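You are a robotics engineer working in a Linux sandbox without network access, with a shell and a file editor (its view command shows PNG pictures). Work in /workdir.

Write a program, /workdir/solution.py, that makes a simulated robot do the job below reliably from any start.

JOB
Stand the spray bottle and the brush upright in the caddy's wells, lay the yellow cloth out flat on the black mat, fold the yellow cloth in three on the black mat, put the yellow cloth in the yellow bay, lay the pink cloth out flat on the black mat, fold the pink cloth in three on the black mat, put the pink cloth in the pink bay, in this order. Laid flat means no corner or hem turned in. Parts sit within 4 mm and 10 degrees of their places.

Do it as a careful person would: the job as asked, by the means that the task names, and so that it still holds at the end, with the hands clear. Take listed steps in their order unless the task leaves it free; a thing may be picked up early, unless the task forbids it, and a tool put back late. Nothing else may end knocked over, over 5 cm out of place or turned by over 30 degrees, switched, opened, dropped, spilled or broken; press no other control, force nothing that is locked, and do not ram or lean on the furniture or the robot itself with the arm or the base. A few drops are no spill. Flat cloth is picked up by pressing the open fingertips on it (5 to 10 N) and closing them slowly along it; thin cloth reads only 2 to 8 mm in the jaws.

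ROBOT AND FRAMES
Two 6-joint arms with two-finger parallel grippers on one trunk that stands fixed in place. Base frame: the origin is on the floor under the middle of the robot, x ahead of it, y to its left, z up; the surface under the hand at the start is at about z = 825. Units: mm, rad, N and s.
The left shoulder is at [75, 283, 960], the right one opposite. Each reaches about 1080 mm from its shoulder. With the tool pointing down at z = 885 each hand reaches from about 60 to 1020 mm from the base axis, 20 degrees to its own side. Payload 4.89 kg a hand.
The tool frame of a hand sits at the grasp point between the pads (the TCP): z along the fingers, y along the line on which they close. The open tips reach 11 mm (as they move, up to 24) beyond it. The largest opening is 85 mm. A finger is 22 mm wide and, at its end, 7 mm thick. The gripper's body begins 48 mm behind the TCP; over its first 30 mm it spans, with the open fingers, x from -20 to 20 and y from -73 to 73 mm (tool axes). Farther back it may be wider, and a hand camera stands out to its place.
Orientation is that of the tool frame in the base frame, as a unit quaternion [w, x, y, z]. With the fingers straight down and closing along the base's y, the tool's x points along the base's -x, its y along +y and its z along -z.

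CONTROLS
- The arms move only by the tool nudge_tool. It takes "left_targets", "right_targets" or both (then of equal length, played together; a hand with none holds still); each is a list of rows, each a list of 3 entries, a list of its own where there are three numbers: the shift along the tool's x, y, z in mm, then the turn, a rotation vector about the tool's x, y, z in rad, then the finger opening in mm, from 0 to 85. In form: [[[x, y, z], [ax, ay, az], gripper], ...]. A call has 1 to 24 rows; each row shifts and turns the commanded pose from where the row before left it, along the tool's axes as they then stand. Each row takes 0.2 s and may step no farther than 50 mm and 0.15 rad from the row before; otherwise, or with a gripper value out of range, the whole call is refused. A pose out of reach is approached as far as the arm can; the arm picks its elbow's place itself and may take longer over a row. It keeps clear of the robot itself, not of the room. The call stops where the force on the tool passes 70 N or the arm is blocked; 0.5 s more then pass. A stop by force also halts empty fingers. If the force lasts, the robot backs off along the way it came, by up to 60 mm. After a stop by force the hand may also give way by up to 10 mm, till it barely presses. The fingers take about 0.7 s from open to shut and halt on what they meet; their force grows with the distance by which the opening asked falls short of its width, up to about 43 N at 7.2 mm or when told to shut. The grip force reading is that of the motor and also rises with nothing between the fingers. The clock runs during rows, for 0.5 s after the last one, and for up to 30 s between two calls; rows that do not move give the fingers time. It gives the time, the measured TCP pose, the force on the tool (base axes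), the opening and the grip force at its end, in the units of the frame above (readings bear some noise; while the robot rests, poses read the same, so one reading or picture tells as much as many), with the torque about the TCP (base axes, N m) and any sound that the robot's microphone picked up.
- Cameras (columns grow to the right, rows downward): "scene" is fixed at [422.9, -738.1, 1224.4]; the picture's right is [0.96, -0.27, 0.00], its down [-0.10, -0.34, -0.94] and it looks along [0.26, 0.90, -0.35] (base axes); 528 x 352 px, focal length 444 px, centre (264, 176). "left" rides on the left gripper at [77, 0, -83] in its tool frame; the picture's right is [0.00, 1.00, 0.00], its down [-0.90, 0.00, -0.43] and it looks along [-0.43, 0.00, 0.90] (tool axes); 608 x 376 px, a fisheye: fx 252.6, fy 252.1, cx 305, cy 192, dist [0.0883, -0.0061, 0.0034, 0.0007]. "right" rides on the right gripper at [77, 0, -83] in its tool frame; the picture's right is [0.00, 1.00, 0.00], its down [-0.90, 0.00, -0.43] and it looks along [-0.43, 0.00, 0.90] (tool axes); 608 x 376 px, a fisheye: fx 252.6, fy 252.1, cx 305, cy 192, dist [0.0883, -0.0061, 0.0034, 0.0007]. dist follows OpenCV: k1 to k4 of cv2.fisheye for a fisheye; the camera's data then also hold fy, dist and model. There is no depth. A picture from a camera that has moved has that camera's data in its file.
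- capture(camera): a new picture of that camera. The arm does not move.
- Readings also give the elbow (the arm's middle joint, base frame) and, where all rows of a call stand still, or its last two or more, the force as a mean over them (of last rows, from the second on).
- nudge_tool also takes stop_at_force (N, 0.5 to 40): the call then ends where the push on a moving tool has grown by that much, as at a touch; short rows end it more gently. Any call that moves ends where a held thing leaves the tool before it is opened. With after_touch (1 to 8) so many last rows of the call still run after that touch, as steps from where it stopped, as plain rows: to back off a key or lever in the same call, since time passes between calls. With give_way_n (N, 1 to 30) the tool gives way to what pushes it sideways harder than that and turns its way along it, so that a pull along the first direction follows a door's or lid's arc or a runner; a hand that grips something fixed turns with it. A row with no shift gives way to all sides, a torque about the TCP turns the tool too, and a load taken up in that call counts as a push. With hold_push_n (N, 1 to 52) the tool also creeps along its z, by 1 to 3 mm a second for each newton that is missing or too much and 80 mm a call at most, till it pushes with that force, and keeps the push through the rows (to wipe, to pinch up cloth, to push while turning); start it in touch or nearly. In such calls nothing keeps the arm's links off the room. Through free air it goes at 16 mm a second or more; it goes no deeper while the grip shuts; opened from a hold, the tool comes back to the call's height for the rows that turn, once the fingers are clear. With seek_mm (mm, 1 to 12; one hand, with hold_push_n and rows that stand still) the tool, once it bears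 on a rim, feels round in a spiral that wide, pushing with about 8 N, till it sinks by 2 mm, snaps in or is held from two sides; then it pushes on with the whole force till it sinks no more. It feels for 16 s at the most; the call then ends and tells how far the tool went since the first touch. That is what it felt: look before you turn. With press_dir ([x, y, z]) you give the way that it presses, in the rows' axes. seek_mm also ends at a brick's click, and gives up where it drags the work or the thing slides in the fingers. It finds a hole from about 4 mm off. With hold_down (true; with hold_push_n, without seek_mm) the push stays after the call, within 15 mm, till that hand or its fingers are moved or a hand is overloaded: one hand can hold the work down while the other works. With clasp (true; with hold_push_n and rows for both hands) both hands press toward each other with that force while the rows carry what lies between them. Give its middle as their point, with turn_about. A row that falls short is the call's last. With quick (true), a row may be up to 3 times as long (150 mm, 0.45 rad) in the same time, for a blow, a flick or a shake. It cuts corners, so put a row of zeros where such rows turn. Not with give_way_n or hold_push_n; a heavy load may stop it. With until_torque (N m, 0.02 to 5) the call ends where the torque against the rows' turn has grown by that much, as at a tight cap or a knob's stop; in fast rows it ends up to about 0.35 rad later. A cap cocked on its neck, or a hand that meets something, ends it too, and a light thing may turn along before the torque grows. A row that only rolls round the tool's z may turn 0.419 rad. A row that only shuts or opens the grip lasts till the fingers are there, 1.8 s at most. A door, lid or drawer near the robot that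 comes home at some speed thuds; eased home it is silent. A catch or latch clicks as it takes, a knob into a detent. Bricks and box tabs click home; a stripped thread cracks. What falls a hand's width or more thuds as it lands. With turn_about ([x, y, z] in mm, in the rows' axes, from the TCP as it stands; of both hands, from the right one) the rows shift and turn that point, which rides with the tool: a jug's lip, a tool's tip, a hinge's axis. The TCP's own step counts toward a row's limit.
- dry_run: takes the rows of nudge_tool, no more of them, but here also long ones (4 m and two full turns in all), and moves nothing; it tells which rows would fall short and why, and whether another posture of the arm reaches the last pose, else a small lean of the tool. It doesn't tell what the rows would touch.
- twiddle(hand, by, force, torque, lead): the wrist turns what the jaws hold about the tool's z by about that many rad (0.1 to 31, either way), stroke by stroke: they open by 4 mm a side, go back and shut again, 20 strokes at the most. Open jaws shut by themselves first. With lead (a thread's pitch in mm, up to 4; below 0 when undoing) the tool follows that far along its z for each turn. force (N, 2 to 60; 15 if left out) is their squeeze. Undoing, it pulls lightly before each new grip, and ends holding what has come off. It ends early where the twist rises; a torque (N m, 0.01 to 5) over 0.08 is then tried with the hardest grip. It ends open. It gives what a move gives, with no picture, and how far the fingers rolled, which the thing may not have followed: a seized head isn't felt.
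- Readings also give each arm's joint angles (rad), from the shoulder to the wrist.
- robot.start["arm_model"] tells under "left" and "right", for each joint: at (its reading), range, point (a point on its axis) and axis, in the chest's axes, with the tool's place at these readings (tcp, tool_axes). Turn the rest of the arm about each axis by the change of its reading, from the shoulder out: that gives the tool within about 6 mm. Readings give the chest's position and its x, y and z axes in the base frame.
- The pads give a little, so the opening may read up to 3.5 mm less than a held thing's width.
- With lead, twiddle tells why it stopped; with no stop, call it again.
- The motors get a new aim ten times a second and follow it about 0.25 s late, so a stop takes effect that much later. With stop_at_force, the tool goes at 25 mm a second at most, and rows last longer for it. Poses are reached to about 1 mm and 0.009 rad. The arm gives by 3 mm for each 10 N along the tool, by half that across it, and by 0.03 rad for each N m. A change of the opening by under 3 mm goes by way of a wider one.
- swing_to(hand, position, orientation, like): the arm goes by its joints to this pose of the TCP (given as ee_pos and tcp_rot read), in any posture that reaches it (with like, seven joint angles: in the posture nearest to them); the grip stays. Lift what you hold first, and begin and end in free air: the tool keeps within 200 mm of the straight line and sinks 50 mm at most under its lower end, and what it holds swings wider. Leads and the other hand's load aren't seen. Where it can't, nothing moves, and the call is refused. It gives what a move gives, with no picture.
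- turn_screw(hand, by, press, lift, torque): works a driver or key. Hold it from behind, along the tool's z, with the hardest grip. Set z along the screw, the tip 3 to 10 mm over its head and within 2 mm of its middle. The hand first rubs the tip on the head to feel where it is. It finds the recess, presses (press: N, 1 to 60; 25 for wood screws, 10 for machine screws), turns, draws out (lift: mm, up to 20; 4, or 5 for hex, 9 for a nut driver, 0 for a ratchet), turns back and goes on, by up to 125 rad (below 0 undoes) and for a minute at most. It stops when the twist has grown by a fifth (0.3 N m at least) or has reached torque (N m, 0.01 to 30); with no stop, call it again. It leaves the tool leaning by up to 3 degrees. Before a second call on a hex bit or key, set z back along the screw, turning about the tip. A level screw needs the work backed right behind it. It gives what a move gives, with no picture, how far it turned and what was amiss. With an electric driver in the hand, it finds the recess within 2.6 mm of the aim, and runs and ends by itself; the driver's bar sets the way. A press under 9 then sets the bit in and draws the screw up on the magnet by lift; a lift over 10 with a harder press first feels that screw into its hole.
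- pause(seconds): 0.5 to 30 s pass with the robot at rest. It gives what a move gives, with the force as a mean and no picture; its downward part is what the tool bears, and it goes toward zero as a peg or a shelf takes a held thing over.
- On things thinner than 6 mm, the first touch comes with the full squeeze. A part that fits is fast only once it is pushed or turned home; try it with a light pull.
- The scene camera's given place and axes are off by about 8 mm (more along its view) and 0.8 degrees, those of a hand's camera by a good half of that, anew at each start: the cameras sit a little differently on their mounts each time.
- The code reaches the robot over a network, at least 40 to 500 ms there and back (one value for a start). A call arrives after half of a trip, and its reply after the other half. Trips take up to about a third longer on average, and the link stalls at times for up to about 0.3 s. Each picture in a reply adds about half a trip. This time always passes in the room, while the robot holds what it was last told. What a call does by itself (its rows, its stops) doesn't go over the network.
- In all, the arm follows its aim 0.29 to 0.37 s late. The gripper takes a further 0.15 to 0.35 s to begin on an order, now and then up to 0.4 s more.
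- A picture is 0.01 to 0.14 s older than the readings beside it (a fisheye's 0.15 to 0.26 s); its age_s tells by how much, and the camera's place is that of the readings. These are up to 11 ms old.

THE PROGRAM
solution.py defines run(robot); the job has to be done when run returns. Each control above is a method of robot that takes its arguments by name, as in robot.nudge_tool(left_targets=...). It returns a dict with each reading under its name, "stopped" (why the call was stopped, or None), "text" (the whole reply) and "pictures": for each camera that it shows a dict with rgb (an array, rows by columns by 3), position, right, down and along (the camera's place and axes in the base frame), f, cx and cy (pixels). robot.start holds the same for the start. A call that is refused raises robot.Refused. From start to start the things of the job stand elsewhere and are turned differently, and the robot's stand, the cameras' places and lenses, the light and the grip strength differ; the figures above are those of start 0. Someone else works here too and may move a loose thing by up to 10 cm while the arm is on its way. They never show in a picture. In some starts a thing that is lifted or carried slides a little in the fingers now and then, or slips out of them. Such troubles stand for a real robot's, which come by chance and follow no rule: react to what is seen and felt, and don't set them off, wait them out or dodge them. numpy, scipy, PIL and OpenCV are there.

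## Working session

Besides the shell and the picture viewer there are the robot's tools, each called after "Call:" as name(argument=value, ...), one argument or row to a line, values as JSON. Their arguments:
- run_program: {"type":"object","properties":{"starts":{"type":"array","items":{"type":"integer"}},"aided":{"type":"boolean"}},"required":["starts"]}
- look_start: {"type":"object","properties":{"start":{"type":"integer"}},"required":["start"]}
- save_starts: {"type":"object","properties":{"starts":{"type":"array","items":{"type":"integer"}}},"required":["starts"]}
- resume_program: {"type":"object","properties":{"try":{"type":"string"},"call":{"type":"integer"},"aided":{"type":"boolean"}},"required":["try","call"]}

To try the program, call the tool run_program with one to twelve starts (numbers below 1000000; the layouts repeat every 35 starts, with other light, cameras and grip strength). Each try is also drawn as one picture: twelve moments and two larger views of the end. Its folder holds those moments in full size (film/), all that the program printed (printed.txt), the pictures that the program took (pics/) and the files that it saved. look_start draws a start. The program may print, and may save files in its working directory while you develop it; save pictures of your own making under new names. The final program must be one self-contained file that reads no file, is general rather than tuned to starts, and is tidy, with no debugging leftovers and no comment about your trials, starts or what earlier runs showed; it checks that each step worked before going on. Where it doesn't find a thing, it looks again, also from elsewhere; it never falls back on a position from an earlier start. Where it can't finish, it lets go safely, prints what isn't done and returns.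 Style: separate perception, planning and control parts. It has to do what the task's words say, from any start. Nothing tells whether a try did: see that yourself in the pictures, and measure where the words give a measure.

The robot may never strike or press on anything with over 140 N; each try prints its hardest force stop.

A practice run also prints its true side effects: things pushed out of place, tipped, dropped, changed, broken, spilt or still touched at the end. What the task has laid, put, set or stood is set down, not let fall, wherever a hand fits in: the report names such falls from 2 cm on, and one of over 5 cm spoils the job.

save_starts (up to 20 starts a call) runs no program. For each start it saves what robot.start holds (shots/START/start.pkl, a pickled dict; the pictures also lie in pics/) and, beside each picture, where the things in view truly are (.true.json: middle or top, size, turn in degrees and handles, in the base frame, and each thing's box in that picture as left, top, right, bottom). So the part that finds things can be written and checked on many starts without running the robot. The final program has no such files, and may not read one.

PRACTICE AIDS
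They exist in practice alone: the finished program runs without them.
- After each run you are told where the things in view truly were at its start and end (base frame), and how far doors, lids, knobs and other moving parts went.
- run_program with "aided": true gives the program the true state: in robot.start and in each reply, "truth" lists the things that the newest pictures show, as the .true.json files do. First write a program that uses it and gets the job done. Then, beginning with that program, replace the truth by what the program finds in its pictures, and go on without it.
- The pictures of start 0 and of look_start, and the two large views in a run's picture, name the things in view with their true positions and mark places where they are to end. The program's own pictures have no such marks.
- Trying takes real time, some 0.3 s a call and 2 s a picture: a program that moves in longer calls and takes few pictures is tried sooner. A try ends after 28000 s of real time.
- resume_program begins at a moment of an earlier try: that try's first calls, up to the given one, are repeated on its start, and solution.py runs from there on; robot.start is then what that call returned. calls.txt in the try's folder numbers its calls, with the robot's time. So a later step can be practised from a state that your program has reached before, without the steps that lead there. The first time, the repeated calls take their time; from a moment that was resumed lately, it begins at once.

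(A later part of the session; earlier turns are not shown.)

```bash
cd /workdir; cat src/21_cloth* src/32_grips*
```

```text
# ----------------------------------------------------------------------------
# Perception: cloth
# ----------------------------------------------------------------------------

Dye = namedtuple("Dye", "hues saturation weights")
DYES = {"yellow": Dye((17, 35), 110, (0.5, 0.5, -1.0)), "pink": Dye((150, 179), 55, (1.0, -1.0, 0.0))}

# A point of the rim that sticks out; trust (0 to 1) tells how much it looks like a cut corner,
# and bends how crooked the rim is after and before it.
Corner = namedtuple("Corner", "at inward trust bends", defaults=((0.0, 0.0),))


def colour_mask(rgb, colour):
    """Where the colour shows, out to half its strength at a blurred edge."""
    dye = DYES[colour]
    hue, saturation, value = cv2.split(cv2.cvtColor(rgb, cv2.COLOR_RGB2HSV))
    strength = cv2.GaussianBlur(rgb.astype(np.float32) @ np.float32(dye.weights), (0, 0), 1.0)
    right_hue = (hue > dye.hues[0]) & (hue < dye.hues[1]) & (value > 25)
    pure = cv2.morphologyEx((right_hue & (saturation > dye.saturation)).astype(np.uint8), cv2.MORPH_OPEN, disc(1))
    if not pure.any():
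        return pure > 0
    core = cv2.erode(cv2.morphologyEx(pure, cv2.MORPH_CLOSE, disc(3)), disc(8))
    full = cv2.dilate(strength * pure, disc(7))
    rim = (cv2.dilate(pure, disc(4)) > 0) & (strength > 0.5 * full) & (strength > 0.25 * np.median(strength[pure > 0]))
    return rim | (core > 0)


def disc(radius):
    return cv2.getStructuringElement(cv2.MORPH_ELLIPSE, (2 * radius + 1,) * 2)


def fit_line(points):
    """Middle, direction (first to last point) and scatter of points along a line."""
    middle = points.mean(0)
    along = np.linalg.svd(points - middle, full_matrices=False)[2][0]
    along = along * np.sign(along @ (points[-1] - points[0]))
    return middle, along, cross2(points - middle, along).std()


class Outline:
    """The rim of a cloth seen from above: points a millimetre apart, anticlockwise; and dark creases within it."""

    def __init__(self, points, hidden, creases):
        self.points, self.hidden, self.creases = points, hidden, creases
        twice = cross2(points, np.roll(points, -1, 0))
        self.area = twice.sum() / 2
        self.centre = ((points + np.roll(points, -1, 0)) * twice[:, None]).sum(0) / (3 * twice.sum())
        self.corners = self._corners()

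    def rim_point(self, i):
        p, n = self.points, len(self.points)
        return Corner(p[i], unit(perp(p[(i + 15) % n] - p[i - 15])), 0.0)

    def _corners(self):
        p, n = self.points, len(self.points)
        before, after = p - np.roll(p, 9, 0), np.roll(p, -9, 0) - p
        turn = np.arctan2(cross2(before, after), (before * after).sum(1))
        corners = []
        for i in np.flatnonzero(turn > deg(25)):
            near = np.arange(i - 12, i + 13) % n
            if turn[i] == turn[near].max() and not self.hidden[near].any():
                inward = unit(perp(unit(p[(i + 20) % n] - p[(i + 3) % n]) + unit(p[i - 3] - p[i - 20])))
                bends = [fit_line(p[(i + s * np.arange(4, 60)) % n])[2] for s in (1, -1)]
                corners.append(Corner(p[i], inward, (self._squareness(i, 18) + self._squareness(i, 40)) / 2, bends))
        return corners

    def _squareness(self, i, leg):
        """How well two straight hems of this length meet in a sharp right angle at point i."""
        p, n = self.points, len(self.points)
        (m0, d0, e0), (m1, d1, e1) = (fit_line(p[(i + s * np.arange(4, leg)) % n]) for s in (-1, 1))
        if abs(cross2(d0, d1)) < 0.3:
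            return 0.0
        meet = m0 + d0 * cross2(m1 - m0, d1) / cross2(d0, d1)
        angle = np.arccos(np.clip(d0 @ d1, -1, 1))
        rounding = max(norm(p[np.arange(i - 8, i + 9) % n] - meet).min() - 1.5, 0)
        return np.exp(-((angle - np.pi / 2) / deg(20)) ** 2 - (rounding / 2.5) ** 2 - ((e0 + e1) * 15 / leg) ** 2)


def find_creases(rgb, rim):
    """The pixels within a contour that lie in narrow shadows."""
    inside = cv2.fillPoly(np.zeros(rgb.shape[:2], np.uint8), [rim], 1)
    red = cv2.GaussianBlur(rgb[..., 0].astype(np.float32), (0, 0), 2) * inside
    depth = cv2.morphologyEx(red, cv2.MORPH_BLACKHAT, disc(14))
    return (depth > 0.07 * np.median(red[inside > 0])) & (cv2.erode(inside, disc(6)) > 0)


def find_cloth(view, frame, colour, allowed, centre=(0, 0), half=270, h=1.0):
    """The outline of the largest patch of the colour within allowed(u, v); None if there is none."""
    step = 0.5
    grid = square_grid(centre, half, step)
    rgb, seen = view.from_above(frame, grid, h)
    seen &= allowed(grid[..., 0], grid[..., 1])
    mask = colour_mask(rgb * seen[..., None], colour).astype(np.uint8)
    rims = cv2.findContours(mask, cv2.RETR_EXTERNAL, cv2.CHAIN_APPROX_NONE)[0]
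    rim = max(rims, key=cv2.contourArea, default=None)
    if rim is None or cv2.contourArea(rim) * step ** 2 < 1500:
        return None
    cols, rows = rim[:, 0].T
    unseen = cv2.dilate(np.pad(~seen, 1, constant_values=True).astype(np.uint8), disc(3))[1:-1, 1:-1]
    points = gaussian_filter1d(grid[rows, cols], 1.5, axis=0, mode="wrap")
    length = np.r_[0, np.cumsum(norm(np.diff(points, axis=0)))]
    even = np.arange(0, length[-1], 1.0)
    hidden = np.interp(even, length, unseen[rows, cols]) > 0
    points = np.stack([np.interp(even, length, points[:, k]) for k in (0, 1)], 1)
    outline = Outline(points, hidden, grid[::2, ::2][find_creases(rgb, rim)[::2, ::2]])
    DEBUG_outline(rgb, grid, outline)
    return outline


class Box:
    """The rectangle that most of an outline follows; its axes a and b are those nearest u and v."""

    def __init__(self, outline):
        p = outline.points[~outline.hidden]
        along = np.roll(p, -8, 0) - np.roll(p, 8, 0)
        headings = np.arctan2(along[:, 1], along[:, 0])
        angle = np.angle(np.exp(4j * headings).sum()) / 4
        for width in deg([20, 10, 5]):
            off = wrap(headings - angle, 0, np.pi / 2)
            angle += np.average(off, weights=np.exp(-(off / width) ** 2) + 1e-9)
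        self.angle, self.axes = angle, np.array([direction(angle), perp(direction(angle))])
        limits = np.zeros((2, 2))
        for k, axis in enumerate(self.axes):
            for side, sign in enumerate((-1, 1)):
                facing = np.abs(wrap(headings - heading(perp(sign * axis)))) < deg(20)
                reach = (p[facing] if facing.sum() > 15 else p) @ axis * sign
                limits[k, side] = sign * np.percentile(reach, 65 if facing.sum() > 15 else 100)
        self.size = limits[:, 1] - limits[:, 0]
        self.centre = limits.mean(1) @ self.axes
        self.outline = outline

    def point(self, ab):
        return self.centre + np.asarray(ab, float) @ self.axes

    def corner(self, signs):
        return self.point(np.asarray(signs) * self.size / 2)

    def inward(self, signs):
        return unit(-np.asarray(signs, float) @ self.axes)

    def missing(self, signs):
        """How far the cloth stays short of a corner of the box, along the diagonal."""
        return ((self.outline.points - self.corner(signs)) @ self.inward(signs)).min()

    def tip(self, signs):
        """The cloth's own corner nearest to one of the box; its trust is nil if the rim is blunt there."""
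        near = [c for c in self.outline.corners if norm(c.at - self.corner(signs)) < 60]
        blunt = Corner(self.corner(signs) + self.missing(signs) * self.inward(signs), self.inward(signs), 0.0)
        return max(near + [blunt], key=lambda corner: corner.trust)

    def misfit(self):
        """How far the outline strays from the box at most."""
        outside = np.abs((self.outline.points - self.centre) @ self.axes.T) - self.size / 2
        return np.abs(outside.max(1)).max()

    def hem_point(self, k, side, across):
        """The point of the rim on one side along axis k, at a given place along the other."""
        local = (self.outline.points - self.centre) @ self.axes.T
        near = local[(local[:, k] * side > 0) & (np.abs(local[:, 1 - k] - across) < 8), k]
        reach = np.median(near) if len(near) else side * self.size[k] / 2
        return self.centre + reach * self.axes[k] + across * self.axes[1 - k]

    def narrowest(self, k):
        """The two points between which the cloth is narrowest from hem to hem along axis k."""
        chords = [[self.hem_point(k, side, across) for side in (-1, 1)] for across in range(-80, 81, 40)]
        return min(chords, key=lambda ends: norm(ends[1] - ends[0]))

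    def roughness(self):
        """How far the cloth is from a full square, in millimetres."""
        return CLOTH_SIDE - self.outline.area / CLOTH_SIDE + self.misfit()

    def roughest_side(self):
        """The way out to the hem that is least straight."""
        hems = {(k, side): np.array([self.hem_point(k, side, across) for across in range(-105, 106, 15)])
                for k in (0, 1) for side in (-1, 1)}
        k, side = max(hems, key=lambda key: fit_line(hems[key])[2])
        return side * self.axes[k]

    def spread(self):
        """Whether the cloth lies open, though perhaps rumpled."""
        return self.outline.area > 0.87 * CLOTH_SIDE ** 2 and np.abs(self.size - CLOTH_SIDE).max() < 28

    def blunt_corners(self):
        return [signs for signs in BOX_CORNERS if self.tip(signs).trust < 0.25]

    def creased_at(self, signs):
        """Whether shadows on the cloth show a fold on top of it at a corner."""
        return (norm(self.outline.creases - self.corner(signs)) < 2 * self.missing(signs) + 25).sum() > 10

    def _on_mat(self):
        return np.abs(self.outline.points).max() < MAT_SIDE / 2 - 3 and abs(self.angle) < deg(8)

    def flat(self):
        """Whether the cloth lies on the mat at its full size, with straight hems and four sharp corners."""
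        share = self.outline.area / CLOTH_SIDE ** 2
        play = 9.0 if share > 0.99 else 6.0         # cloth that shows all its area may lie a little askew
        return (share > 0.97 and np.abs(self.size - CLOTH_SIDE).max() < play and self._on_mat() and self.misfit() < play
                and not self.blunt_corners() and max(map(self.missing, BOX_CORNERS)) < play - 1)

    def nearly_flat(self):
        """Whether it lies so but for small tucks at its rim."""
        return (self.outline.area > 0.94 * CLOTH_SIDE ** 2 and np.abs(self.size - CLOTH_SIDE).max() < 12 and self._on_mat()
                and self.misfit() < 15)

    def folded_to(self, width, play=6.0):
        slack = 0.06 * width + play
        return abs(self.size[0] - width) < slack and abs(self.size[1] - CLOTH_SIDE) < 16 and self.misfit() < slack


BOX_CORNERS = ((-1, -1), (1, -1), (1, 1), (-1, 1))

# A folded cloth in its bay: its middle and its turn, in the bay's frame.
Strip = namedtuple("Strip", "centre angle")


def trailing(view, mat, colour, u):
    """How far cloth that hangs from the hands, on the mat's line at u, reaches out behind them."""
    grid = square_grid((0, 0), MAT_SIDE / 2, 1.0)
    rgb, seen = view.from_above(mat, grid)
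    behind = u - grid[colour_mask(rgb * seen[..., None], colour), 0]
    return np.sort(behind)[-200] if len(behind) > 200 else 0.0


class BayPicture:
    """A bay and its surroundings from above, a pixel to the millimetre. Its floor has the colour of its cloth,
    so the cloth is found by what has changed since a picture of the empty bay."""

    HALF = 190

    def __init__(self, view, bay):
        self.bay, self.grid = bay, square_grid((0, 0), self.HALF, 1.0)
        self.rgb, self.seen = view.from_above(bay, self.grid, 3.0)
        self.wall_tops = view.from_above(bay, self.grid, WALL_HEIGHT)[0]
        self.light = np.log(cv2.GaussianBlur(self.rgb.astype(np.float32), (0, 0), 1.2) + 10)

    def strip(self, empty):
        """The folded cloth, found by the shadow along its edges; None if no strip of the right size shows."""
        change, options = (self.light - empty.light)[..., 0], []
        ticks = self.grid[0, :, 0]
        for angle in deg(np.arange(-12, 12.1, 1.0)):
            turn = cv2.getRotationMatrix2D((self.HALF - 0.5,) * 2, -np.degrees(angle), 1.0)
            upright = cv2.warpAffine(change, turn, change.shape)[::-1]
            sides, side_steps = paired_edges(ticks, upright[np.abs(ticks) < 105].mean(0), 56, (76, 96))
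            between = (ticks > sides[0] + 8) & (ticks < sides[1] - 8)
            ends, end_steps = paired_edges(ticks, upright[:, between].mean(1), 139, (232, 262))
            options.append((np.r_[side_steps, end_steps], Strip(turned(np.array([sides.mean(), ends.mean()]), angle), angle)))
        steps, strip = max(options, key=lambda option: option[0] @ (1, 1, 0.3, 0.3))
        log('   strip', strip, (steps * 1000).round())
        return strip if steps.mean() > 0.008 else None

    def over_walls(self, colour):
        """Along how many millimetres the bay's walls are covered with the colour."""
        points, normals = rectangle_rim(BAY_SIZE + 5, 1.0, 0.0)
        across = points[:, None] + normals[:, None] * np.arange(-3, 4)[:, None]
        cols, rows = np.int32(self.HALF + across[..., 0]), np.int32(self.HALF - across[..., 1])
        hue, saturation, _ = cv2.split(cv2.cvtColor(self.wall_tops[rows, cols], cv2.COLOR_RGB2HSV))
        dye = DYES[colour]
        return ((hue > dye.hues[0]) & (hue < dye.hues[1]) & (saturation > 0.8 * dye.saturation)).all(1).sum()

    def likely_cloth(self, empty, colour):
        """Places that have the colour, in the base frame: first those round which most has changed."""
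        seen = self.seen & empty.seen
        change = self.light - empty.light
        change = np.abs(change - np.median(change[seen], 0)).max(-1) * seen
        coloured = cv2.erode(np.uint8(colour_mask(self.rgb, colour) & seen), disc(6))
        evidence = (cv2.GaussianBlur(np.minimum(change, 0.2), (0, 0), 22) * coloured)[::12, ::12].ravel()
        order = np.argsort(-evidence)
        return self.bay.world(self.grid[::12, ::12].reshape(-1, 2)[order[evidence[order] > 0.01]])


def paired_edges(ticks, profile, reach, widths):
    """Where a profile rises most and, so much farther on, falls most; and by how much a millimetre."""
    slope = gaussian_filter1d(profile, 1.5, order=1)
    width = ticks[None] - ticks[:, None]
    allowed = (ticks[:, None] > -reach) & (ticks[None] < reach) & (width >= widths[0]) & (width <= widths[1])
    low, high = np.unravel_index(np.argmax(np.where(allowed, slope[:, None] - slope[None], -np.inf)), width.shape)
    return ticks[[low, high]], np.array([slope[low], -slope[high]])


# ----------------------------------------------------------------------------
# Planning: where and how to pinch cloth (places and directions in the mat's frame)
# ----------------------------------------------------------------------------

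CORNER_OPENING, CORNER_LIP, CORNER_MARGIN, FLAP_LIP = 34.0, 7.0, 17.0, 18.0
SURE = 0.58                     # trust from which a tip counts as a cut corner
NEXT_CORNER = 215.0             # from the jaws, a hem's other end is nearer than this, the opposite corner farther
LEAST_GAP, LEAST_ROOM = 8.0, 6.0

# A pinch: its middle, the way from the outer finger to the inner one, the hand's yaw and lean,
# the opening that it starts with, the trust that it takes a corner, and that corner's bisector.
Pinch = namedtuple("Pinch", "at inward yaw lean opening trust bisector")

# A lane to lay cloth in: the way it is drawn, the left hand's side, the hands' way (pairs of distance along
# the lane and height), where the held corners end (middle between them, and half their distance), and its merit.
Lane = namedtuple("Lane", "drag left way middle half merit")
OVER_EDGE = ((TABLE_EDGE - 40, 265.0), (TABLE_EDGE - 40, 130.0), (TABLE_EDGE + 15, 70.0))
FROM_ABOVE = np.array([(0.0, 270.0), (30.0, 225.0), (100.0, 175.0), (175.0, 115.0)])
HALF = CLOTH_SIDE / 2
AWAY_LANES = (Lane(V, -U, OVER_EDGE, (HALF + 12) * V, HALF, 30.0), Lane(U, V, OVER_EDGE, (HALF + 12) * U, HALF, 30.0))
BACK_LANES = (Lane(-V, -U, FROM_ABOVE - (205, 0), -(HALF + 8) * V, HALF, 10.0),
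              Lane(-U, V, FROM_ABOVE - (145, 0), -(HALF + 8) * U, HALF, 0.0))
DIAGONAL_LANE = Lane(-U, V, 0.85 * FROM_ABOVE - (135, 0), np.array([-100.0, 30.0]), np.sqrt(2) * HALF, 0.0)

# How to lay cloth held at two corners: the lane and, for each hand, its pinch, its turn on the way and where it ends.
Lay = namedtuple("Lay", "lane pinches turns ends merit")


def pair_merit(a, b, distance):
    """How likely two tips with these trusts are to be the ends of one hem."""
    return a * b * np.interp(distance, [150, 190, 262, 290], [0, 1, 1, 0])


def from_tip(pinch):
    """The way from a corner's tip to the shut jaws, with the cloth laid flat."""
    aside = np.sqrt(2) * pinch.bisector - pinch.inward
    return (CORNER_LIP + CORNER_OPENING) * pinch.inward + CORNER_MARGIN * aside


class Planner:
    """Chooses poses on the mat that the arms reach and that keep clear of things and of each other."""

    def __init__(self, mat, obstacles):
        self.mat, self.obstacles = mat, obstacles

    def pose(self, pinch, h=0.0):
        """The pose with a pinch's open fingertips h over the mat."""
        rise = 11 * np.sin(norm(pinch.lean)) - tip_rise(pinch.opening)
        return Pose(self.mat.world(pinch.at, h + rise), pinch.yaw, pinch.opening, pinch.lean)

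    def pinches(self, hand, rim, inset, opening, may_lean=False):
        """The pinches that close square to the rim at a point, the least rolled first."""
        at = rim.at + inset * rim.inward
        above = self.mat.world(at, 60.0)
        across = self.mat.along(perp(rim.inward))[:2]
        lean = lean_to_reach(hand, above, across * np.sign(across @ outward(hand, above)))
        if norm(lean) > (deg(32) if may_lean else 0):
            return []
        yaws = self.mat.yaw + heading(rim.inward) + np.pi * (np.arange(-3, 3) + 0.5)
        options = [Pinch(at, rim.inward, yaw, lean, opening, rim.trust, rim.inward)
                   for yaw in sorted(yaws, key=lambda yaw: abs(yaw - arm_heading(hand, above)))
                   if in_roll_range(hand, above, yaw)]
        return [p for p in options if self.obstacles.room(hand, self.pose(p)) > LEAST_ROOM]

    def corner_pinches(self, hand, corner, may_lean=False):
        """The pinches that close along either hem of a corner, as cloth pleats best that way."""
        options = []
        for side, bend in zip((-1, 1), corner.bends):
            along, aside = turned(corner.inward, side * deg(45)), turned(corner.inward, -side * deg(45))
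            rim = Corner(corner.at + CORNER_MARGIN * aside, along, corner.trust - 0.02 * min(bend, 4))
            options += [pinch._replace(bisector=corner.inward) for pinch in
                        self.pinches(hand, rim, CORNER_LIP + CORNER_OPENING / 2, CORNER_OPENING, may_lean)]
        return options

    def single(self, outline, rng):
        """The left hand's pinch that most likely takes a corner; None if it reaches no rim."""
        options = []
        for corner in outline.corners:
            options += self.corner_pinches(LEFT, corner, True) if corner.trust > 0.25 else []
        rims = [outline.rim_point(i) for i in range(0, len(outline.points), 30) if not outline.hidden[i]]
        for rim in outline.corners + rims:
            options += self.pinches(LEFT, rim._replace(trust=0.0), 30.0, 40.0, True)

        def merit(pinch):
            facing = direction(pinch.yaw - self.mat.yaw) @ turned(pinch.bisector, deg(45))
            return (pinch.trust + norm(pinch.at - outline.centre) / 600 - norm(pinch.lean) / 3 + 0.04 * facing
                    - self.trail_turn(pinch)[1] + rng.uniform(0, 0.03))
        return max(options, key=merit, default=None)

    def trail_turn(self, pinch, offset=0.0):
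        """The left hand's turn that lets the cloth trail behind its corner, and its cost."""
        best = heading(-V) - heading(pinch.bisector) + offset
        turns = [(wrap(best) + k * np.pi, 0.3 * (k % 2)) for k in range(-2, 3)]
        return min(((turn, cost + 0.02 * abs(turn)) for turn, cost in turns
                    if all(in_roll_range(LEFT, self.mat.world((0, v)), pinch.yaw + turn) for v in (-110, 250))),
                   key=lambda option: option[1])

    def hem(self, outline, best_side, rng):
        """The best lay that starts with pinching two sure corners of one hem; None if there is none.

        best_side is the way toward the hem that should rather be taken, or zero.
        """
        sure, options = [corner for corner in outline.corners if corner.trust > SURE], []
        for a, b in permutations(sure, 2):
            merit = pair_merit(a.trust, b.trust, norm(a.at - b.at))
            lay = merit > 0.25 and self.lay(self.corner_pinches(LEFT, a), self.corner_pinches(RIGHT, b))
            if lay:
                liked = unit(a.at + b.at - 2 * outline.centre) @ best_side
                options.append((merit + lay.merit / 120 + 0.45 * liked + rng.uniform(0, 0.15), lay))
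        return max(options, key=lambda option: option[0], default=(0, None))[1]

    def top_flap(self, box):
        """The lay that opens a strip: both hands pinch its top flap alone, well within the near edge."""
        options = {}
        for hand in HANDS:
            rim = Corner(box.hem_point(0, -1, SIDE[hand] * (box.size[1] / 2 - CORNER_MARGIN - 4)), box.axes[0], 1.0)
            options[hand] = [pinch._replace(bisector=box.inward((-1, SIDE[hand])))
                             for pinch in self.pinches(hand, rim, FLAP_LIP + CORNER_OPENING / 2, CORNER_OPENING)]
        return self.lay(options[LEFT], options[RIGHT])

    def second(self, outline, held, may_be_opposite, least_trust):
        """The lay for the right hand taking the corner opposite the left hand's, or else the next one."""
        for opposite in (True, False)[not may_be_opposite:]:
            near, far = (NEXT_CORNER, 340.0) if opposite else (135.0, NEXT_CORNER + 30 * (not may_be_opposite))
            for corner in sorted(outline.corners, key=lambda corner: -corner.trust):
                if corner.trust >= least_trust - 0.15 * opposite and near <= norm(corner.at - held.at) < far:
                    toward = self.mat.along(unit(corner.at - held.at))[:2]
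                    leaning = [held._replace(lean=angle * toward) for angle in deg([0, 14, 28])]
                    lay = self.lay(leaning, self.corner_pinches(RIGHT, corner), opposite)
                    if lay:
                        return lay
        return None

    def lay(self, lefts, rights, diagonal=False):
        """Chooses among each hand's pinches and among the lanes that keep the cloth's upper face up."""
        options = []
        for left, right in product(lefts, rights):
            hem = left.at - right.at
            if abs(wrap(self.mat.yaw + heading(hem) - np.pi / 2)) < deg(100):
                lanes = AWAY_LANES if cross2(hem, left.bisector + right.bisector) > 0 else BACK_LANES
                options += [self._lay_in(lane, {LEFT: left, RIGHT: right}) for lane in ([DIAGONAL_LANE] if diagonal else lanes)]
        return max(filter(None, options), key=lambda lay: lay.merit, default=None)

    def _lay_in(self, lane, pinches):
        """The lay with these pinches in a lane; None if the wrists or the room between the hands don't allow it."""
        left, right = pinches[LEFT], pinches[RIGHT]
        swing = wrap(heading(lane.left) - heading(left.at - right.at))
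        inward = {h: -SIDE[h] * lane.left - lane.drag * (lane is not DIAGONAL_LANE) for h in HANDS}
        turns = {h: wrap(heading(inward[h]) - heading(pinches[h].bisector), swing) for h in HANDS}
        ends = {h: lane.middle + SIDE[h] * lane.half * lane.left + turned(from_tip(pinches[h]), turns[h]) for h in HANDS}
        places = {h: [self.mat.world(ends[h] - t * lane.drag) for t in (290, 0)] for h in HANDS}
        if not all(in_roll_range(h, p, pinches[h].yaw + turns[h]) for h in HANDS for p in places[h]):
            return None
        gaps = [gap_between(self.pose(left), self.pose(right, h)) for h in (0.0, 40.0)]
        slack = {h: self.mat.world(SIDE[h] * (norm(left.at - right.at) - 7) / 2 * lane.left) for h in HANDS}
        hoisted = []
        for t in (0.0, 0.5, 1.0):
            yaws = {h: pinches[h].yaw + swing * (1 - t) + turns[h] * t for h in HANDS}
            gaps.append(gap_between(*(Pose(places[h][1], yaws[h], 0.0, UPRIGHT) for h in HANDS)))
            hoisted.append(gap_between(*(Pose(slack[h], yaws[h], 0.0, turned(pinches[h].lean, swing)) for h in HANDS)))
        rolled = sum(abs(pinches[h].yaw - arm_heading(h, places[h][1])) for h in HANDS)
        across_hem = sum(abs(turned(pinches[h].inward, turns[h]) @ lane.drag) for h in HANDS)
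        merit = lane.merit + min(*gaps, 20.0) + 15 * across_hem - rolled - 4 * abs(swing) - 30 * norm(left.lean)
        return Lay(lane, pinches, turns, ends, merit) if min(gaps) > LEAST_GAP and min(hoisted) > -2 else None

    def pair(self, corners, inset, opening):
        """A pinch for each hand at its own place on the rim, with the most room between the hands."""
        options = [{LEFT: left, RIGHT: right} for left in self.pinches(LEFT, corners[LEFT], inset, opening)
                   for right in self.pinches(RIGHT, corners[RIGHT], inset, opening)]
        return max(options, key=lambda o: min(gap_between(self.pose(o[LEFT]), self.pose(o[RIGHT])), 60.0), default=None)

    def view(self, hand, centre, looks, yaw):
        """A pose from which a hand's camera sees the table round a place, looking along one of these ways."""
        height, ahead = (231.0, 24.0) if hand == RIGHT else (180.0, -10.0)
        poses = [Pose(self.mat.world(centre + ahead * look, height), self.mat.yaw + heading(look) + k * 2 * np.pi,
                      OPEN, UPRIGHT) for look in looks for k in (-1, 0, 1)]
        pose = min((p for p in poses if in_roll_range(hand, p.p, p.yaw)), key=lambda p: abs(p.yaw - yaw))
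        while not reaches(hand, pose.p):
            pose = pose._replace(p=pose.p - np.r_[10 * outward(hand, pose.p), 0.0])
        return pose

    def free_yaw(self, hand, places, yaw):
        """The yaw nearest to the given one at which shut fingers stand freely on these places."""
        def merit(turn):
            poses = [Pose(self.mat.world(at), yaw + turn, 0.0, UPRIGHT) for at in places]
            allowed = all(in_roll_range(hand, pose.p, pose.yaw) for pose in poses)
            return allowed, min(15.0, *(self.obstacles.room(hand, pose) for pose in poses)), -abs(turn)
        return yaw + max(deg(np.arange(-180, 181, 20.0)), key=merit)


def square_for(box):
    """The flat cloth's place nearest to a box that lies well within the mat: middle and axes."""
    angle = np.clip(box.angle, -deg(5), deg(5))
    play = MAT_SIDE / 2 - 14 - HALF * (np.cos(angle) + abs(np.sin(angle)))
    return np.clip(box.centre, -play, play), np.array([direction(angle), perp(direction(angle))])


def corner_moves(box):
    """For each corner of a box, the place to press and the shift that brings it to its place on the mat."""
    centre, axes = square_for(box)
    moves = {}
    for signs in BOX_CORNERS:
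        tip, goal = box.tip(signs), centre + np.array(signs) * HALF @ axes
        sharp = tip.trust > 0.3
        moves[signs] = (tip.at + (16 if sharp else 38) * box.inward(signs), goal - (tip.at if sharp else box.corner(signs)))
    return moves


def by_hand(moves, pair):
    right, left = sorted(pair, key=lambda signs: 1.1 * signs[1] - signs[0])
    return {LEFT: moves[left], RIGHT: moves[right]}


def smoothing_moves(box):
    """Which two corners to draw where: by hand, the place to press and its shift."""
    moves = corner_moves(box)
    pull = {signs: -shift @ box.inward(signs) for signs, (_, shift) in moves.items()}
    if norm(square_for(box)[0] - box.centre) > 16:
        return by_hand(moves, sorted(BOX_CORNERS, key=pull.get)[2:])
    diagonals = BOX_CORNERS[::2], BOX_CORNERS[1::2]
    return by_hand(moves, max(diagonals, key=lambda pair: sum(norm(moves[s][1]) + pull[s] for s in pair)))


def stretching_moves(box):
    """The moves that draw a wave out where the cloth is narrowest from hem to hem; None if it has none."""
    low, high = min(map(box.narrowest, (0, 1)), key=lambda ends: norm(ends[1] - ends[0]))
    short, out = CLOTH_SIDE - norm(high - low), unit(high - low)
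    if short < 4:
        return None
    ends = {tuple(side * out): (end - 14 * side * out, side * (short / 2 + 1) * out) for side, end in ((-1, low), (1, high))}
    return by_hand(ends, list(ends))


def drawing_moves(box, leading):
    """The moves that draw the cloth back from the hem that led its way, to roll that out from beneath.

    None if that hem is not short, or if the mat leaves no room.
    """
    k = np.argmax(np.abs(box.axes @ leading))
    side = -int(np.sign(box.axes[k] @ leading))
    back, (low, high) = side * box.axes[k], box.narrowest(k)
    short, pair = CLOTH_SIDE - norm(high - low), [signs for signs in BOX_CORNERS if signs[k] == side]
    length = min(2 * short + 6, MAT_SIDE / 2 + 4 - box.centre @ back - box.size[k] / 2)
    if short < 9 or length < short + 8 or set(pair) & set(box.blunt_corners()):
        return None
    moves = {s: (at, shift + (length + (box.corner(s) - box.tip(s).at - shift) @ back) * back)
             for s, (at, shift) in corner_moves(box).items()}
    return by_hand(moves, pair)


def unrolling_moves(box, signs, on_top):
    """The moves that roll a turned corner out: one on top is stroked outward, one beneath drawn inward."""
    moves, opposite = corner_moves(box), (-signs[0], -signs[1])
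    depth, inward = box.missing(signs), box.inward(signs)
    start, length = (0.7 * depth + 6, -2 * depth - 12) if on_top else (8.0, 1.6 * depth + 12)
    moves[signs] = (box.corner(signs) + (depth + start) * inward, length * inward)
    moves[opposite] = (moves[opposite][0], np.zeros(2))
    return by_hand(moves, (signs, opposite))
```

```bash
cd /workdir; cat src/43_cloth_hands* src/41_bench* src/40_control*
```

```text
# ----------------------------------------------------------------------------
# Control: handling cloth
# ----------------------------------------------------------------------------

PINCH_PUSH = 8.0
LEAST_CLOTH, ONE_PLEAT = 1.0, 3.3       # openings: below the first the jaws are empty
COMB_STEP, COMB_OPENING = 1.0, 50.0
HANGING_PLACE, STRIP_HEIGHT, STRIP_LEAN, STRIP_RELEASE = 90.0, 105.0, deg(20), 22.0
LANDING = ((-45.0, 45.0), (0.0, 16.0))      # of a hem: along its lane from where it ends, and height


def step_tilt(step, opening):
    """The hand's tilt that sets one fingertip so much higher than the other."""
    return np.clip(step / (opening + 7), -0.2, 0.2)


class ClothHands(Bench):
    """Pinches, lays and smooths cloth.

    held has the pinch of each hand that holds some, and leading the way in which the cloth was last laid.
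    """

    def __init__(self, hands, planner):
        super().__init__(hands, planner.mat)
        self.planner, self.held, self.leading = planner, {}, None

    def grip(self, hand):
        """A hand's pinch as the hand now stands."""
        pinch, aim = self.held[hand], self.hands.aim[hand]
        return pinch._replace(at=self.where(hand)[:2], inward=turned(pinch.inward, aim.yaw - pinch.yaw), yaw=aim.yaw,
                              lean=aim.lean, bisector=turned(pinch.bisector, aim.yaw - pinch.yaw))

    def holding(self):
        """Whether every hand still has its cloth; those that have not are struck off."""
        lost = [h for h in self.held if self.hands.width(h) < LEAST_CLOTH]
        for hand in lost:
            del self.held[hand]
        return not lost

    def _at(self, hand, h, shift=(0.0, 0.0)):
        """The present place, shifted along the mat, with the fingertips h over it."""
        return Pose(self.mat.world(self.where(hand)[:2] + shift, h + 11 * np.sin(norm(self.hands.aim[hand].lean))))

    def _work_jaws(self, openings, shifts, push, step_up=0.0):
        """Goes through openings while pressing down. Each hand shifts by so much per mm of opening,
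        and tilts so that the finger which stands still is step_up higher than the other."""
        paths = {}
        for hand, shift in shifts.items():
            start = self.hands.aim[hand]
            paths[hand] = [start] * 3
            for k, opening in enumerate(openings):
                creep = 0.03 * (k % 2) * U          # rows that move keep to their time
                offset = self.mat.along(shift * (opening - start.grip) + creep)
                sink = tip_rise(opening) - tip_rise(start.grip)
                tilt = (step_tilt(step_up, start.grip) - step_tilt(step_up, opening)) * self.mat.along(unit(shift))[:2]
                paths[hand].append(Pose(start.p + offset - sink * UP, start.yaw, opening, start.lean + tilt))
        self.hands.press(paths, push)

    def pinch(self, pinches, thickness=0.0, floor=0.0):
        """Presses open fingertips on the cloth and draws the outer one in. True if all hold it.

        With a thickness, the inner finger stands on so much cloth and the outer one beside it.
        """
        pinches = {h: p._replace(lean=p.lean + step_tilt(thickness, p.opening) * self.mat.along(p.inward)[:2])
                   for h, p in pinches.items()}
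        self.travel({h: self.planner.pose(p, 40.0) for h, p in pinches.items()})
        self.hands.move({h: self.planner.pose(p, floor + thickness + 4.0) for h, p in pinches.items()}, step=20.0)
        opening = max(p.opening for p in pinches.values())
        self._work_jaws(np.r_[np.linspace(opening, 0, 9)[1:], 0, 0, 0],
                        {h: -p.inward / 2 for h, p in pinches.items()}, PINCH_PUSH, thickness)
        say(self.hands, ' shut', *pinches)
        self.held.update(pinches)
        self.hands.move({h: self._at(h, floor + thickness + 14.0)._replace(lean=p.lean) for h, p in pinches.items()}, step=10.0)
        say(self.hands, ' pinched', *pinches)
        return self.holding()

    def _lift_off(self, hands):
        self.hands.move({h: Pose(self.hands.aim[h].p + 45 * UP) for h in hands}, step=25.0)
        for hand in hands:
            self.held.pop(hand, None)

    def let_go(self, hands):
        """Lowers what the hands hold, opens them and lifts them off."""
        if hands:
            self.hands.move({h: self._at(h, 12.0) for h in hands})
            self.hands.move({h: Pose(grip=45.0) for h in hands})
            self._lift_off(hands)

    def undo_pinch(self, hands, floor=0.0, extra=14.0):
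        """Sets a pinched rim down with its edge outward and draws the pleat out flat."""
        if not hands:
            return
        grips = {h: self.grip(h) for h in hands}
        self.hands.move({h: [self._at(h, floor + z, d * g.inward) for d, z in ((0.0, 11.0), (8.0, 3.0))]
                         for h, g in grips.items()}, step=8.0)
        self.stroke({h: -8.0 * g.inward for h, g in grips.items()})
        opening = max(g.opening for g in grips.values()) + extra
        self._work_jaws(np.r_[np.linspace(0, opening, 10)[1:], opening, opening],
                        {h: -g.inward / 2 for h, g in grips.items()}, STROKE_PUSH)
        self._lift_off(hands)

    def slide(self, moves, floor=0.0):
        """Presses shut fingertips on the cloth and draws it along: by hand, a place and a shift."""
        poses = {}
        for hand, (at, shift) in moves.items():
            yaw = self.planner.free_yaw(hand, (at, at + shift), self.hands.aim[hand].yaw)
            poses[hand] = Pose(self.mat.world(at, 40.0), yaw, 0.0, UPRIGHT)
        self.travel(poses)
        self.hands.move({h: self._at(h, floor + 3.0) for h in moves}, step=20.0)
        self.stroke({h: shift for h, (_, shift) in moves.items()})
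        self.hands.move({h: self._at(h, 30.0) for h in moves}, step=25.0)

    def trail_out(self, turn):
        """Lets the cloth hang from the left hand and draws it out along the table."""
        world, (u, v, h), aim = self.mat.world, self.where(LEFT), self.hands.aim[LEFT]
        rise = [aim._replace(p=world((u, v), max(h, 60.0))),
                Pose(world((0.2 * u, v), max(h, 190.0)), aim.yaw + 0.3 * turn, 0.0, UPRIGHT),
                Pose(world((0, 0.8 * v), 330.0), aim.yaw + 0.6 * turn, 0.0, UPRIGHT),
                Pose(world((10, -60), 360.0), aim.yaw + turn, 0.0, UPRIGHT)]
        lane = (((15, -110), 360.0), ((15, -110), 326.0), ((8, 0), 271.0), ((-10, 215), 46.0), ((-10, 245), 21.0))
        if self.hands.move({LEFT: [within_reach(LEFT, pose) for pose in rise]}):
            self.hands.move({LEFT: [Pose(world(*stage)) for stage in lane]}, step=35.0)
        say(self.hands, ' trailed', LEFT)
        return self.holding()

    def _hoist(self, lay):
        """Lifts the cloth with both hands and swings it to the start of its lane."""
        lane, start = lay.lane, {h: self.where(h)[:2] for h in HANDS}
        middle, hem = (start[LEFT] + start[RIGHT]) / 2, start[LEFT] - start[RIGHT]
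        swing = wrap(heading(lane.left) - heading(hem))
        along, top = lane.way[0]
        goals = {h: [] for h in HANDS}
        for t, rise in ((0.1, 0.33), (0.3, 0.67), (0.6, 0.95), (1.0, 1.0)):
            centre = middle * (1 - t) + (along * lane.drag + (lane.middle @ lane.left) * lane.left) * t
            half = direction(heading(hem) + swing * t) * norm(hem) / 2
            for h in HANDS:
                aim = self.hands.aim[h]
                pose = Pose(self.mat.world(centre + SIDE[h] * half, top * rise), aim.yaw + lay.turns[h] * t, 0.0,
                            turned(aim.lean, swing * t))
                goals[h].append(within_reach(h, pose))
        self.hands.move(goals)
        return self.holding()

    def lay_out(self, lay):
        """Lifts the cloth, draws it taut between the hands and lays it down along the lane."""
        lane, hands, self.leading = lay.lane, self.hands, lay.lane.drag
        middle = (lay.ends[LEFT] + lay.ends[RIGHT]) / 2

        def stage(span, along, height, across=lane.left):
            at = along * lane.drag + (middle @ lane.left) * lane.left
            poses = {h: hands.aim[h]._replace(p=self.mat.world(at + SIDE[h] * span / 2 * across, height)) for h in HANDS}
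            upright = {h: within_reach(h, pose._replace(lean=UPRIGHT)) for h, pose in poses.items()}
            return upright if gap_between(upright[LEFT], upright[RIGHT]) > 0 else poses

        if self._hoist(lay):
            widest = min(CLOTH_SIDE + 10, norm(lay.ends[LEFT] - lay.ends[RIGHT]) + 4)
            hands.move({h: Pose(pose.p) for h, pose in stage(widest, *lane.way[0]).items()}, step=3.0, stop_at_force=1.2)
        span = norm(hands.pos(LEFT) - hands.pos(RIGHT)) - 7
        say(hands, ' taut %.0f' % span, LEFT, RIGHT)
        end, across = middle @ lane.drag, unit(lay.ends[LEFT] - lay.ends[RIGHT])
        stages = [stage(span, *point) for point in lane.way[1:]]
        stages += [stage(span, end + along, height, across) for along, height in LANDING]
        for _ in HANDS:
            if hands.move({h: [poses[h] for poses in stages] for h in HANDS}, step=28.0):
                break
            stages = [poses for poses in stages if poses[LEFT].p[2] < hands.aim[LEFT].p[2]] or stages[-1:]
        say(hands, ' laid', LEFT, RIGHT)
        return self.holding()

    def set_down(self):
        """Releases cloth that was drawn along: a single pleat is drawn flat, a bunch is let go."""
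        if len(self.held) == 2 and gap_between(*(self.hands.aim[h]._replace(lean=UPRIGHT) for h in HANDS)) < 2:
            self._release([RIGHT])
            self.travel({RIGHT: self.parked(RIGHT)})
        self._release(list(self.held))

    def _release(self, hands):
        if any(self.hands.aim[h].lean.any() for h in hands):
            self.hands.move({h: Pose(lean=UPRIGHT) for h in hands})
        self.undo_pinch([h for h in hands if self.hands.width(h) < ONE_PLEAT or self.held[h].trust > SURE])
        self.let_go([h for h in hands if h in self.held])

    def turn_over(self, hinge, drag, floor):
        """Carries the held hem over a line through hinge and lets it go on the far side; gives where, by hand."""
        goals = {}
        for hand in HANDS:
            at = self.where(hand)[:2]
            radius = (hinge - at) @ drag
            goals[hand] = [Pose(self.mat.world(at + drag * (radius * (1 - np.cos(t)) - 6 * t / np.pi),
                                               floor + 7 + 0.8 * radius * np.sin(t)))
                           for t in np.linspace(0, np.pi, 9)[1:]]
        self.hands.move(goals, step=15.0)
        say(self.hands, ' flipped', LEFT, RIGHT)
        places = {h: self.where(h)[:2] for h in HANDS}
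        self.hands.move({h: [self._at(h, floor + 7, 0.75 * opening * drag)._replace(grip=opening) for opening in (8.0, 16.0, 24.0)]
                         for h in HANDS}, rest=2)
        self._lift_off(HANDS)
        return places

    def comb(self, pins, floor):
        """Pins the cloth with one fingertip of each hand while the other one opens away inward, to stroke a hem out."""
        tilt = step_tilt(COMB_STEP, 0.0)
        self.travel({h: Pose(self.mat.world(p.at, 40.0), p.yaw, 0.0, p.lean + tilt * self.mat.along(p.inward)[:2])
                     for h, p in pins.items()})
        self.hands.move({h: self._at(h, floor + 2.0) for h in pins}, step=20.0)
        openings = np.r_[np.linspace(0, COMB_OPENING, 9)[1:], COMB_OPENING, COMB_OPENING]
        self._work_jaws(openings, {h: p.inward / 2 for h, p in pins.items()}, STROKE_PUSH, -COMB_STEP)
        self._lift_off(list(pins))

    def shift_strip(self, start, end):
        """Presses the right hand's open fingertips on a strip and slides it from one frame to another; False if they snag."""
        low = 6.0 - tip_rise(70.0)
        self.travel({RIGHT: Pose(start.world((0, 0), 50.0), start.yaw, 70.0, UPRIGHT)})
        self.hands.move({RIGHT: Pose(start.world((0, 0), low))}, step=20.0)
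        hands = self.hands
        path = hands.paths({RIGHT: Pose(end.world((0, 0), low), end.yaw)}, step=3.0)[RIGHT]
        smooth = hands.press({RIGHT: [hands.aim[RIGHT]] * 6 + path}, STROKE_PUSH)
        self._lift_off([RIGHT])
        return smooth

    def hoist_strip(self, bay, places, turn):
        """Lifts folded cloth by its edge till it hangs over the mat, in line with the hands' places in a bay."""
        goals = {}
        for hand, place in places.items():
            hanging = self.mat.world((HANGING_PLACE, self.mat.local(bay.world(place))[1]), STRIP_HEIGHT)
            goals[hand] = [Pose(self.mat.world(self.where(hand)[:2] + 15 * U, 60.0)),
                           Pose(hanging, self.hands.aim[hand].yaw + turn)]
        self.hands.move(goals, step=25.0)
        say(self.hands, ' hoisted', LEFT, RIGHT)
        return self.holding()

    def lay_back(self, trailing_by):
        """Lowers the hanging strip to the mat so that a flap which has fallen open is folded over again."""
        end = min(17.0 - trailing_by, -31.0)
        way = ((18, 82), (28, 52), (10, 42), (0.45 * end, 30), (end, 15))       # along u, and height
        if self.held:
            self.hands.move({h: [Pose(self.mat.world((HANGING_PLACE + u, self.where(h)[1] - 30), height)) for u, height in way]
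                             for h in self.held}, step=15.0)

    def carry_strip(self, bay, places):
        """Takes the hanging cloth over the caddy's walls to a bay."""
        goals = {}
        for hand, place in places.items():
            over = bay.world(place + 35 * U, STRIP_HEIGHT + 12)
            lean = lean_to_reach(hand, over - 50 * UP, bay.along(U)[:2], STRIP_LEAN * bay.along(U)[:2])
            goals[hand] = [Pose(self.hands.aim[hand].p + 14 * UP + self.mat.along(20 * U)), Pose(over, lean=lean)]
        self.hands.move(goals, step=25.0)
        say(self.hands, ' over', LEFT, RIGHT)
        return self.holding()

    def bring_back(self):
        """Lifts whatever is still held till it hangs free, and lets it down on the mat."""
        hands = self.hands
        if len(self.held) == 1:
            (hand,) = self.held
            self.travel({OTHER[hand]: self.parked(OTHER[hand])})
            aim, high = hands.aim[hand], self.mat.world((10.0, 0.0), 360.0)
            lift = [aim._replace(p=self.mat.world(self.where(hand), h)) for h in (120.0, 240.0, 360.0)]
            yaw = np.clip(aim.yaw, *(arm_heading(hand, high) + np.array([-2.4, 2.4])))
            hands.move({hand: [within_reach(hand, pose) for pose in lift + [Pose(high, yaw, 0.0, UPRIGHT)]]}, step=30.0)
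            hands.move({hand: [Pose(self.mat.world((60.0, 0.0), 260.0)), Pose(self.mat.world((-110.0, 0.0), 30.0))]}, step=30.0)
        elif self.held:
            hands.move({h: [Pose(self.mat.world((u, self.where(h)[1]), height), lean=UPRIGHT)
                            for u, height in ((HANGING_PLACE - 30, STRIP_HEIGHT + 20), (-90.0, 20.0))] for h in HANDS}, step=25.0)
        self.let_go(list(self.held))

    def bed_strip(self, bay, places):
        """Lays the hanging cloth down in the bay, lets its edge fall outward and draws the fingers off."""
        hands, goals = self.hands, {}
        for hand, place in places.items():
            aim = hands.aim[hand]
            low = 3.0 + (STRIP_RELEASE / 2 + 7) * np.sin(norm(aim.lean))
            goals[hand] = [Pose(bay.world(place + ahead * U, low + height),
                                lean=lean_to_reach(hand, bay.world(place + ahead * U, low + height), bay.along(U)[:2],
                                                   STRIP_LEAN * bay.along(U)[:2]))
                           for ahead, height in ((35, 52), (20, 24), (9, 7), (0, 0))]
        hands.move(goals, step=10.0, stop_at_force=10.0)
        say(hands, ' bedded', LEFT, RIGHT)
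        hands.move({h: Pose(grip=STRIP_RELEASE) for h in places})
        hands.move({h: Pose(hands.aim[h].p + 30 * unit(UP - 0.6 * np.r_[hands.aim[h].lean, 0])) for h in places}, step=8.0)
        self._lift_off(list(places))


# ----------------------------------------------------------------------------
# Control: getting about over the table
# ----------------------------------------------------------------------------

PARKED = {LEFT: (-150.0, 330.0), RIGHT: (60.0, -310.0)}
STROKE_PUSH = 3.0


class Bench:
    """The hands at work over the mat."""

    def __init__(self, hands, mat):
        self.hands, self.mat = hands, mat

    def where(self, hand):
        return self.mat.local(self.hands.aim[hand].p)

    def parked(self, hand):
        p = self.mat.world(PARKED[hand], 200.0)
        middle = arm_heading(hand, p)
        return Pose(p, np.clip(self.hands.aim[hand].yaw, middle - 2.2, middle + 2.2), OPEN, UPRIGHT)

    def alone(self, hand, goal):
        """Takes one hand to a pose and the other out of its way."""
        self.travel({hand: goal, OTHER[hand]: self.parked(OTHER[hand])})

    def stroke(self, shifts):
        """Slides fingertips that nearly touch along the surface while they press on it."""
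        goals = {h: Pose(self.hands.aim[h].p + self.mat.along(shift)) for h, shift in shifts.items()}
        paths = self.hands.paths(goals, step=6.0)
        self.hands.press({h: [self.hands.aim[h]] * 4 + path for h, path in paths.items()}, STROKE_PUSH)

    def clear(self):
        """Lowers whatever the hands still hold till it bears, lets it go and parks both hands."""
        hands = self.hands
        for hand in HANDS:
            if hands.aim[hand].grip == 0 and hands.width(hand) > LEAST_CLOTH:
                hands.move({hand: Pose(self.mat.world(self.where(hand), 12.0))}, step=4.0, stop_at_force=3.0)
                hands.move({hand: Pose(grip=min(hands.width(hand) + 25, OPEN))})
                hands.move({hand: raised(hands.aim[hand], 60.0)})
        self.travel({h: self.parked(h) for h in HANDS})

    def _route(self, hand, goal, detour=0.0):
        """Up, across and down to a pose; a detour leads round by a place farther from the other hand."""
        aim, here, there = self.hands.aim[hand], self.where(hand), self.mat.local(goal.p)
        if norm((there - here)[:2]) < 45 and abs(goal.yaw - aim.yaw) < 0.5 and not detour:
            return [goal]
        other = self.where(OTHER[hand])[:2]
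        start, end = (self.mat.world(p[:2] + detour * unit(p[:2] - other), max(p[2], CLEAR)) for p in (here, there))
        return [within_reach(hand, aim._replace(p=start)), within_reach(hand, goal._replace(p=end)), goal]

    def travel(self, goals):
        """Takes hands to their poses: together, or one by one where they would meet."""
        orders = ([list(goals)], [[h] for h in goals], [[h] for h in reversed(goals)])
        ways = [(order, detour) for detour in (0.0, 40.0, 90.0) for order in orders]
        least = min(LEAST_GAP, gap_between(*(self.hands.aim[h] for h in HANDS))) - 2
        way = next((way for way in ways if self._gap_on(goals, *way) >= least), None)
        if way is None and len(goals) == 2:
            self.hands.move({h: self._route(h, self.parked(h), 40.0) for h in HANDS})
            way = max(ways, key=lambda way: self._gap_on(goals, *way))
        if way is None:
            way = max(ways, key=lambda way: self._gap_on(goals, *way))
        for group in way[0]:
            self.hands.move({h: self._route(h, goals[h], way[1]) for h in group})

    def _gap_on(self, goals, order, detour):
        hands, start, gaps = self.hands, dict(self.hands.aim), []
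        for group in order:
            paths = hands.paths({h: self._route(h, goals[h], detour) for h in group})
            gaps.append(hands.least_gap(paths))
            hands.aim.update({h: path[-1] for h, path in paths.items()})
        hands.aim = start
        return min(gaps)


# ----------------------------------------------------------------------------
# Control: the two hands
# ----------------------------------------------------------------------------

MAX_ROWS, ROW_TURN = 24, 0.145
GIVE = 0.3                      # mm that the arm yields along the tool for each newton


class Hands:
    """Moves the hands to poses in the base frame and keeps the latest readings."""

    def __init__(self, robot):
        self.robot, self.reading = robot, robot.start
        self.aim = {h: self._measured(h, min(self.width(h), OPEN)) for h in HANDS}
        self.mount_error = {h: np.zeros(6) for h in HANDS}

    def pos(self, hand):
        return np.array(self.reading[hand + "_ee_pos"], float) + TIP * self.axes(hand)[:, 2]

    def axes(self, hand):
        w, x, y, z = self.reading[hand + "_tcp_rot"]
        return Rotation.from_quat([x, y, z, w]).as_matrix()

    def width(self, hand):
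        return float(self.reading[hand + "_gripper_width"])

    def force(self, hand):
        return np.array(self.reading[hand + "_ft_force"], float)

    def look(self, hand):
        picture = self.robot.capture(camera=hand)["pictures"][hand]
        return View(picture, hand, self.width(hand), self.mount_error[hand])

    def move(self, goals, step=45.0, rest=0, **options):
        """Takes each hand through its poses, both in step. False if the move ended early."""
        return self.play(self.paths(goals, step, rest), **options)

    def paths(self, goals, step=45.0, rest=0):
        goals = {h: [g] if isinstance(g, Pose) else list(g) for h, g in goals.items()}
        at = {h: self.aim[h] for h in goals}
        paths = {h: [] for h in goals}
        for leg in range(max(len(g) for g in goals.values())):
            to = {h: Pose(*(old if new is None else new for old, new in zip(at[h], g[min(leg, len(g) - 1)])))
                  for h, g in goals.items()}
            rows = int(np.ceil(max(self._rows_needed(at[h], to[h], step) for h in goals)))
            for h in goals:
                paths[h] += [blend(at[h], to[h], k / rows)._replace(grip=to[h].grip) for k in range(1, rows + 1)]
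            at = to
        return {h: path + path[-1:] * rest for h, path in paths.items()}

    def least_gap(self, paths):
        """How near the hands come to each other on these paths."""
        rows = len(next(iter(paths.values())))
        return min(gap_between(*(paths[h][k] if h in paths else self.aim[h] for h in HANDS)) for k in range(rows))

    @staticmethod
    def _rows_needed(a, b, step):
        return max(norm(b.p - a.p) / step, np.hypot(b.yaw - a.yaw, norm(b.lean - a.lean)) / ROW_TURN, 1)

    def play(self, paths, **options):
        DEBUG_gap(self, paths)
        if self.least_gap(paths) < min(gap_between(*self.aim.values()), 0.0) - 7:
            raise Failed("the hands are in each other's way")
        for first in range(0, len(next(iter(paths.values()))), MAX_ROWS):
            part = {h: path[first:first + MAX_ROWS] for h, path in paths.items()}
            rows = {h + "_targets": self._rows(h, path) for h, path in part.items()}
            self.reading = self.robot.nudge_tool(**rows, **options)
            arrived = [self._follow(h, path, options) for h, path in part.items()]
            if self.reading["stopped"] or not all(arrived):
                DEBUG_stop(self, part, arrived)
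                return False
        return True

    def press(self, paths, push, **options):
        """Plays paths while the hands keep pushing straight down."""
        options["hold_push_n"] = push
        if len(paths) == 1:
            (hand,) = paths
            options["press_dir"] = (-UP @ tool_axes(self.aim[hand])).tolist()
        return self.play(paths, **options)

    def _rows(self, hand, path):
        rows, last = [], self.aim[hand]
        for pose in path:
            back = tool_axes(last).T
            turn = Rotation.from_matrix(back @ tool_axes(pose)).as_rotvec()
            rows.append([(back @ (tcp(pose) - tcp(last))).tolist(), turn.tolist(), float(np.clip(pose.grip, 0, OPEN))])
            last = pose
        return rows

    def _measured(self, hand, grip):
        yaw, lean = yaw_and_lean(self.axes(hand))
        return Pose(self.pos(hand), wrap(yaw, arm_heading(hand, self.pos(hand))), grip, lean)

    def _follow(self, hand, path, options):
        """Keeps the aim in step with the robot's commanded pose. False if the hand fell short."""
        end = path[-1]
        here = self._measured(hand, end.grip)
        askew = Rotation.from_matrix(tool_axes(end).T @ self.axes(hand)).magnitude()
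        pressed = "hold_push_n" in options
        arrived = (norm(end.p - here.p) < 15.0 or pressed) and askew < 0.06
        DEBUG_follow(self, hand, path, here, askew, options)
        if self.reading["stopped"] or not arrived:
            self.aim[hand] = end._replace(p=here.p) if askew < 0.02 else here
        elif pressed:
            self.aim[hand] = end._replace(p=here.p - GIVE * self.force(hand)[2] * UP)
        elif norm(self.force(hand)) < 4.0 and norm(end.p - here.p) > 1.5:
            self.aim[hand] = end._replace(p=here.p)
        else:
            self.aim[hand] = end
        return arrived
```

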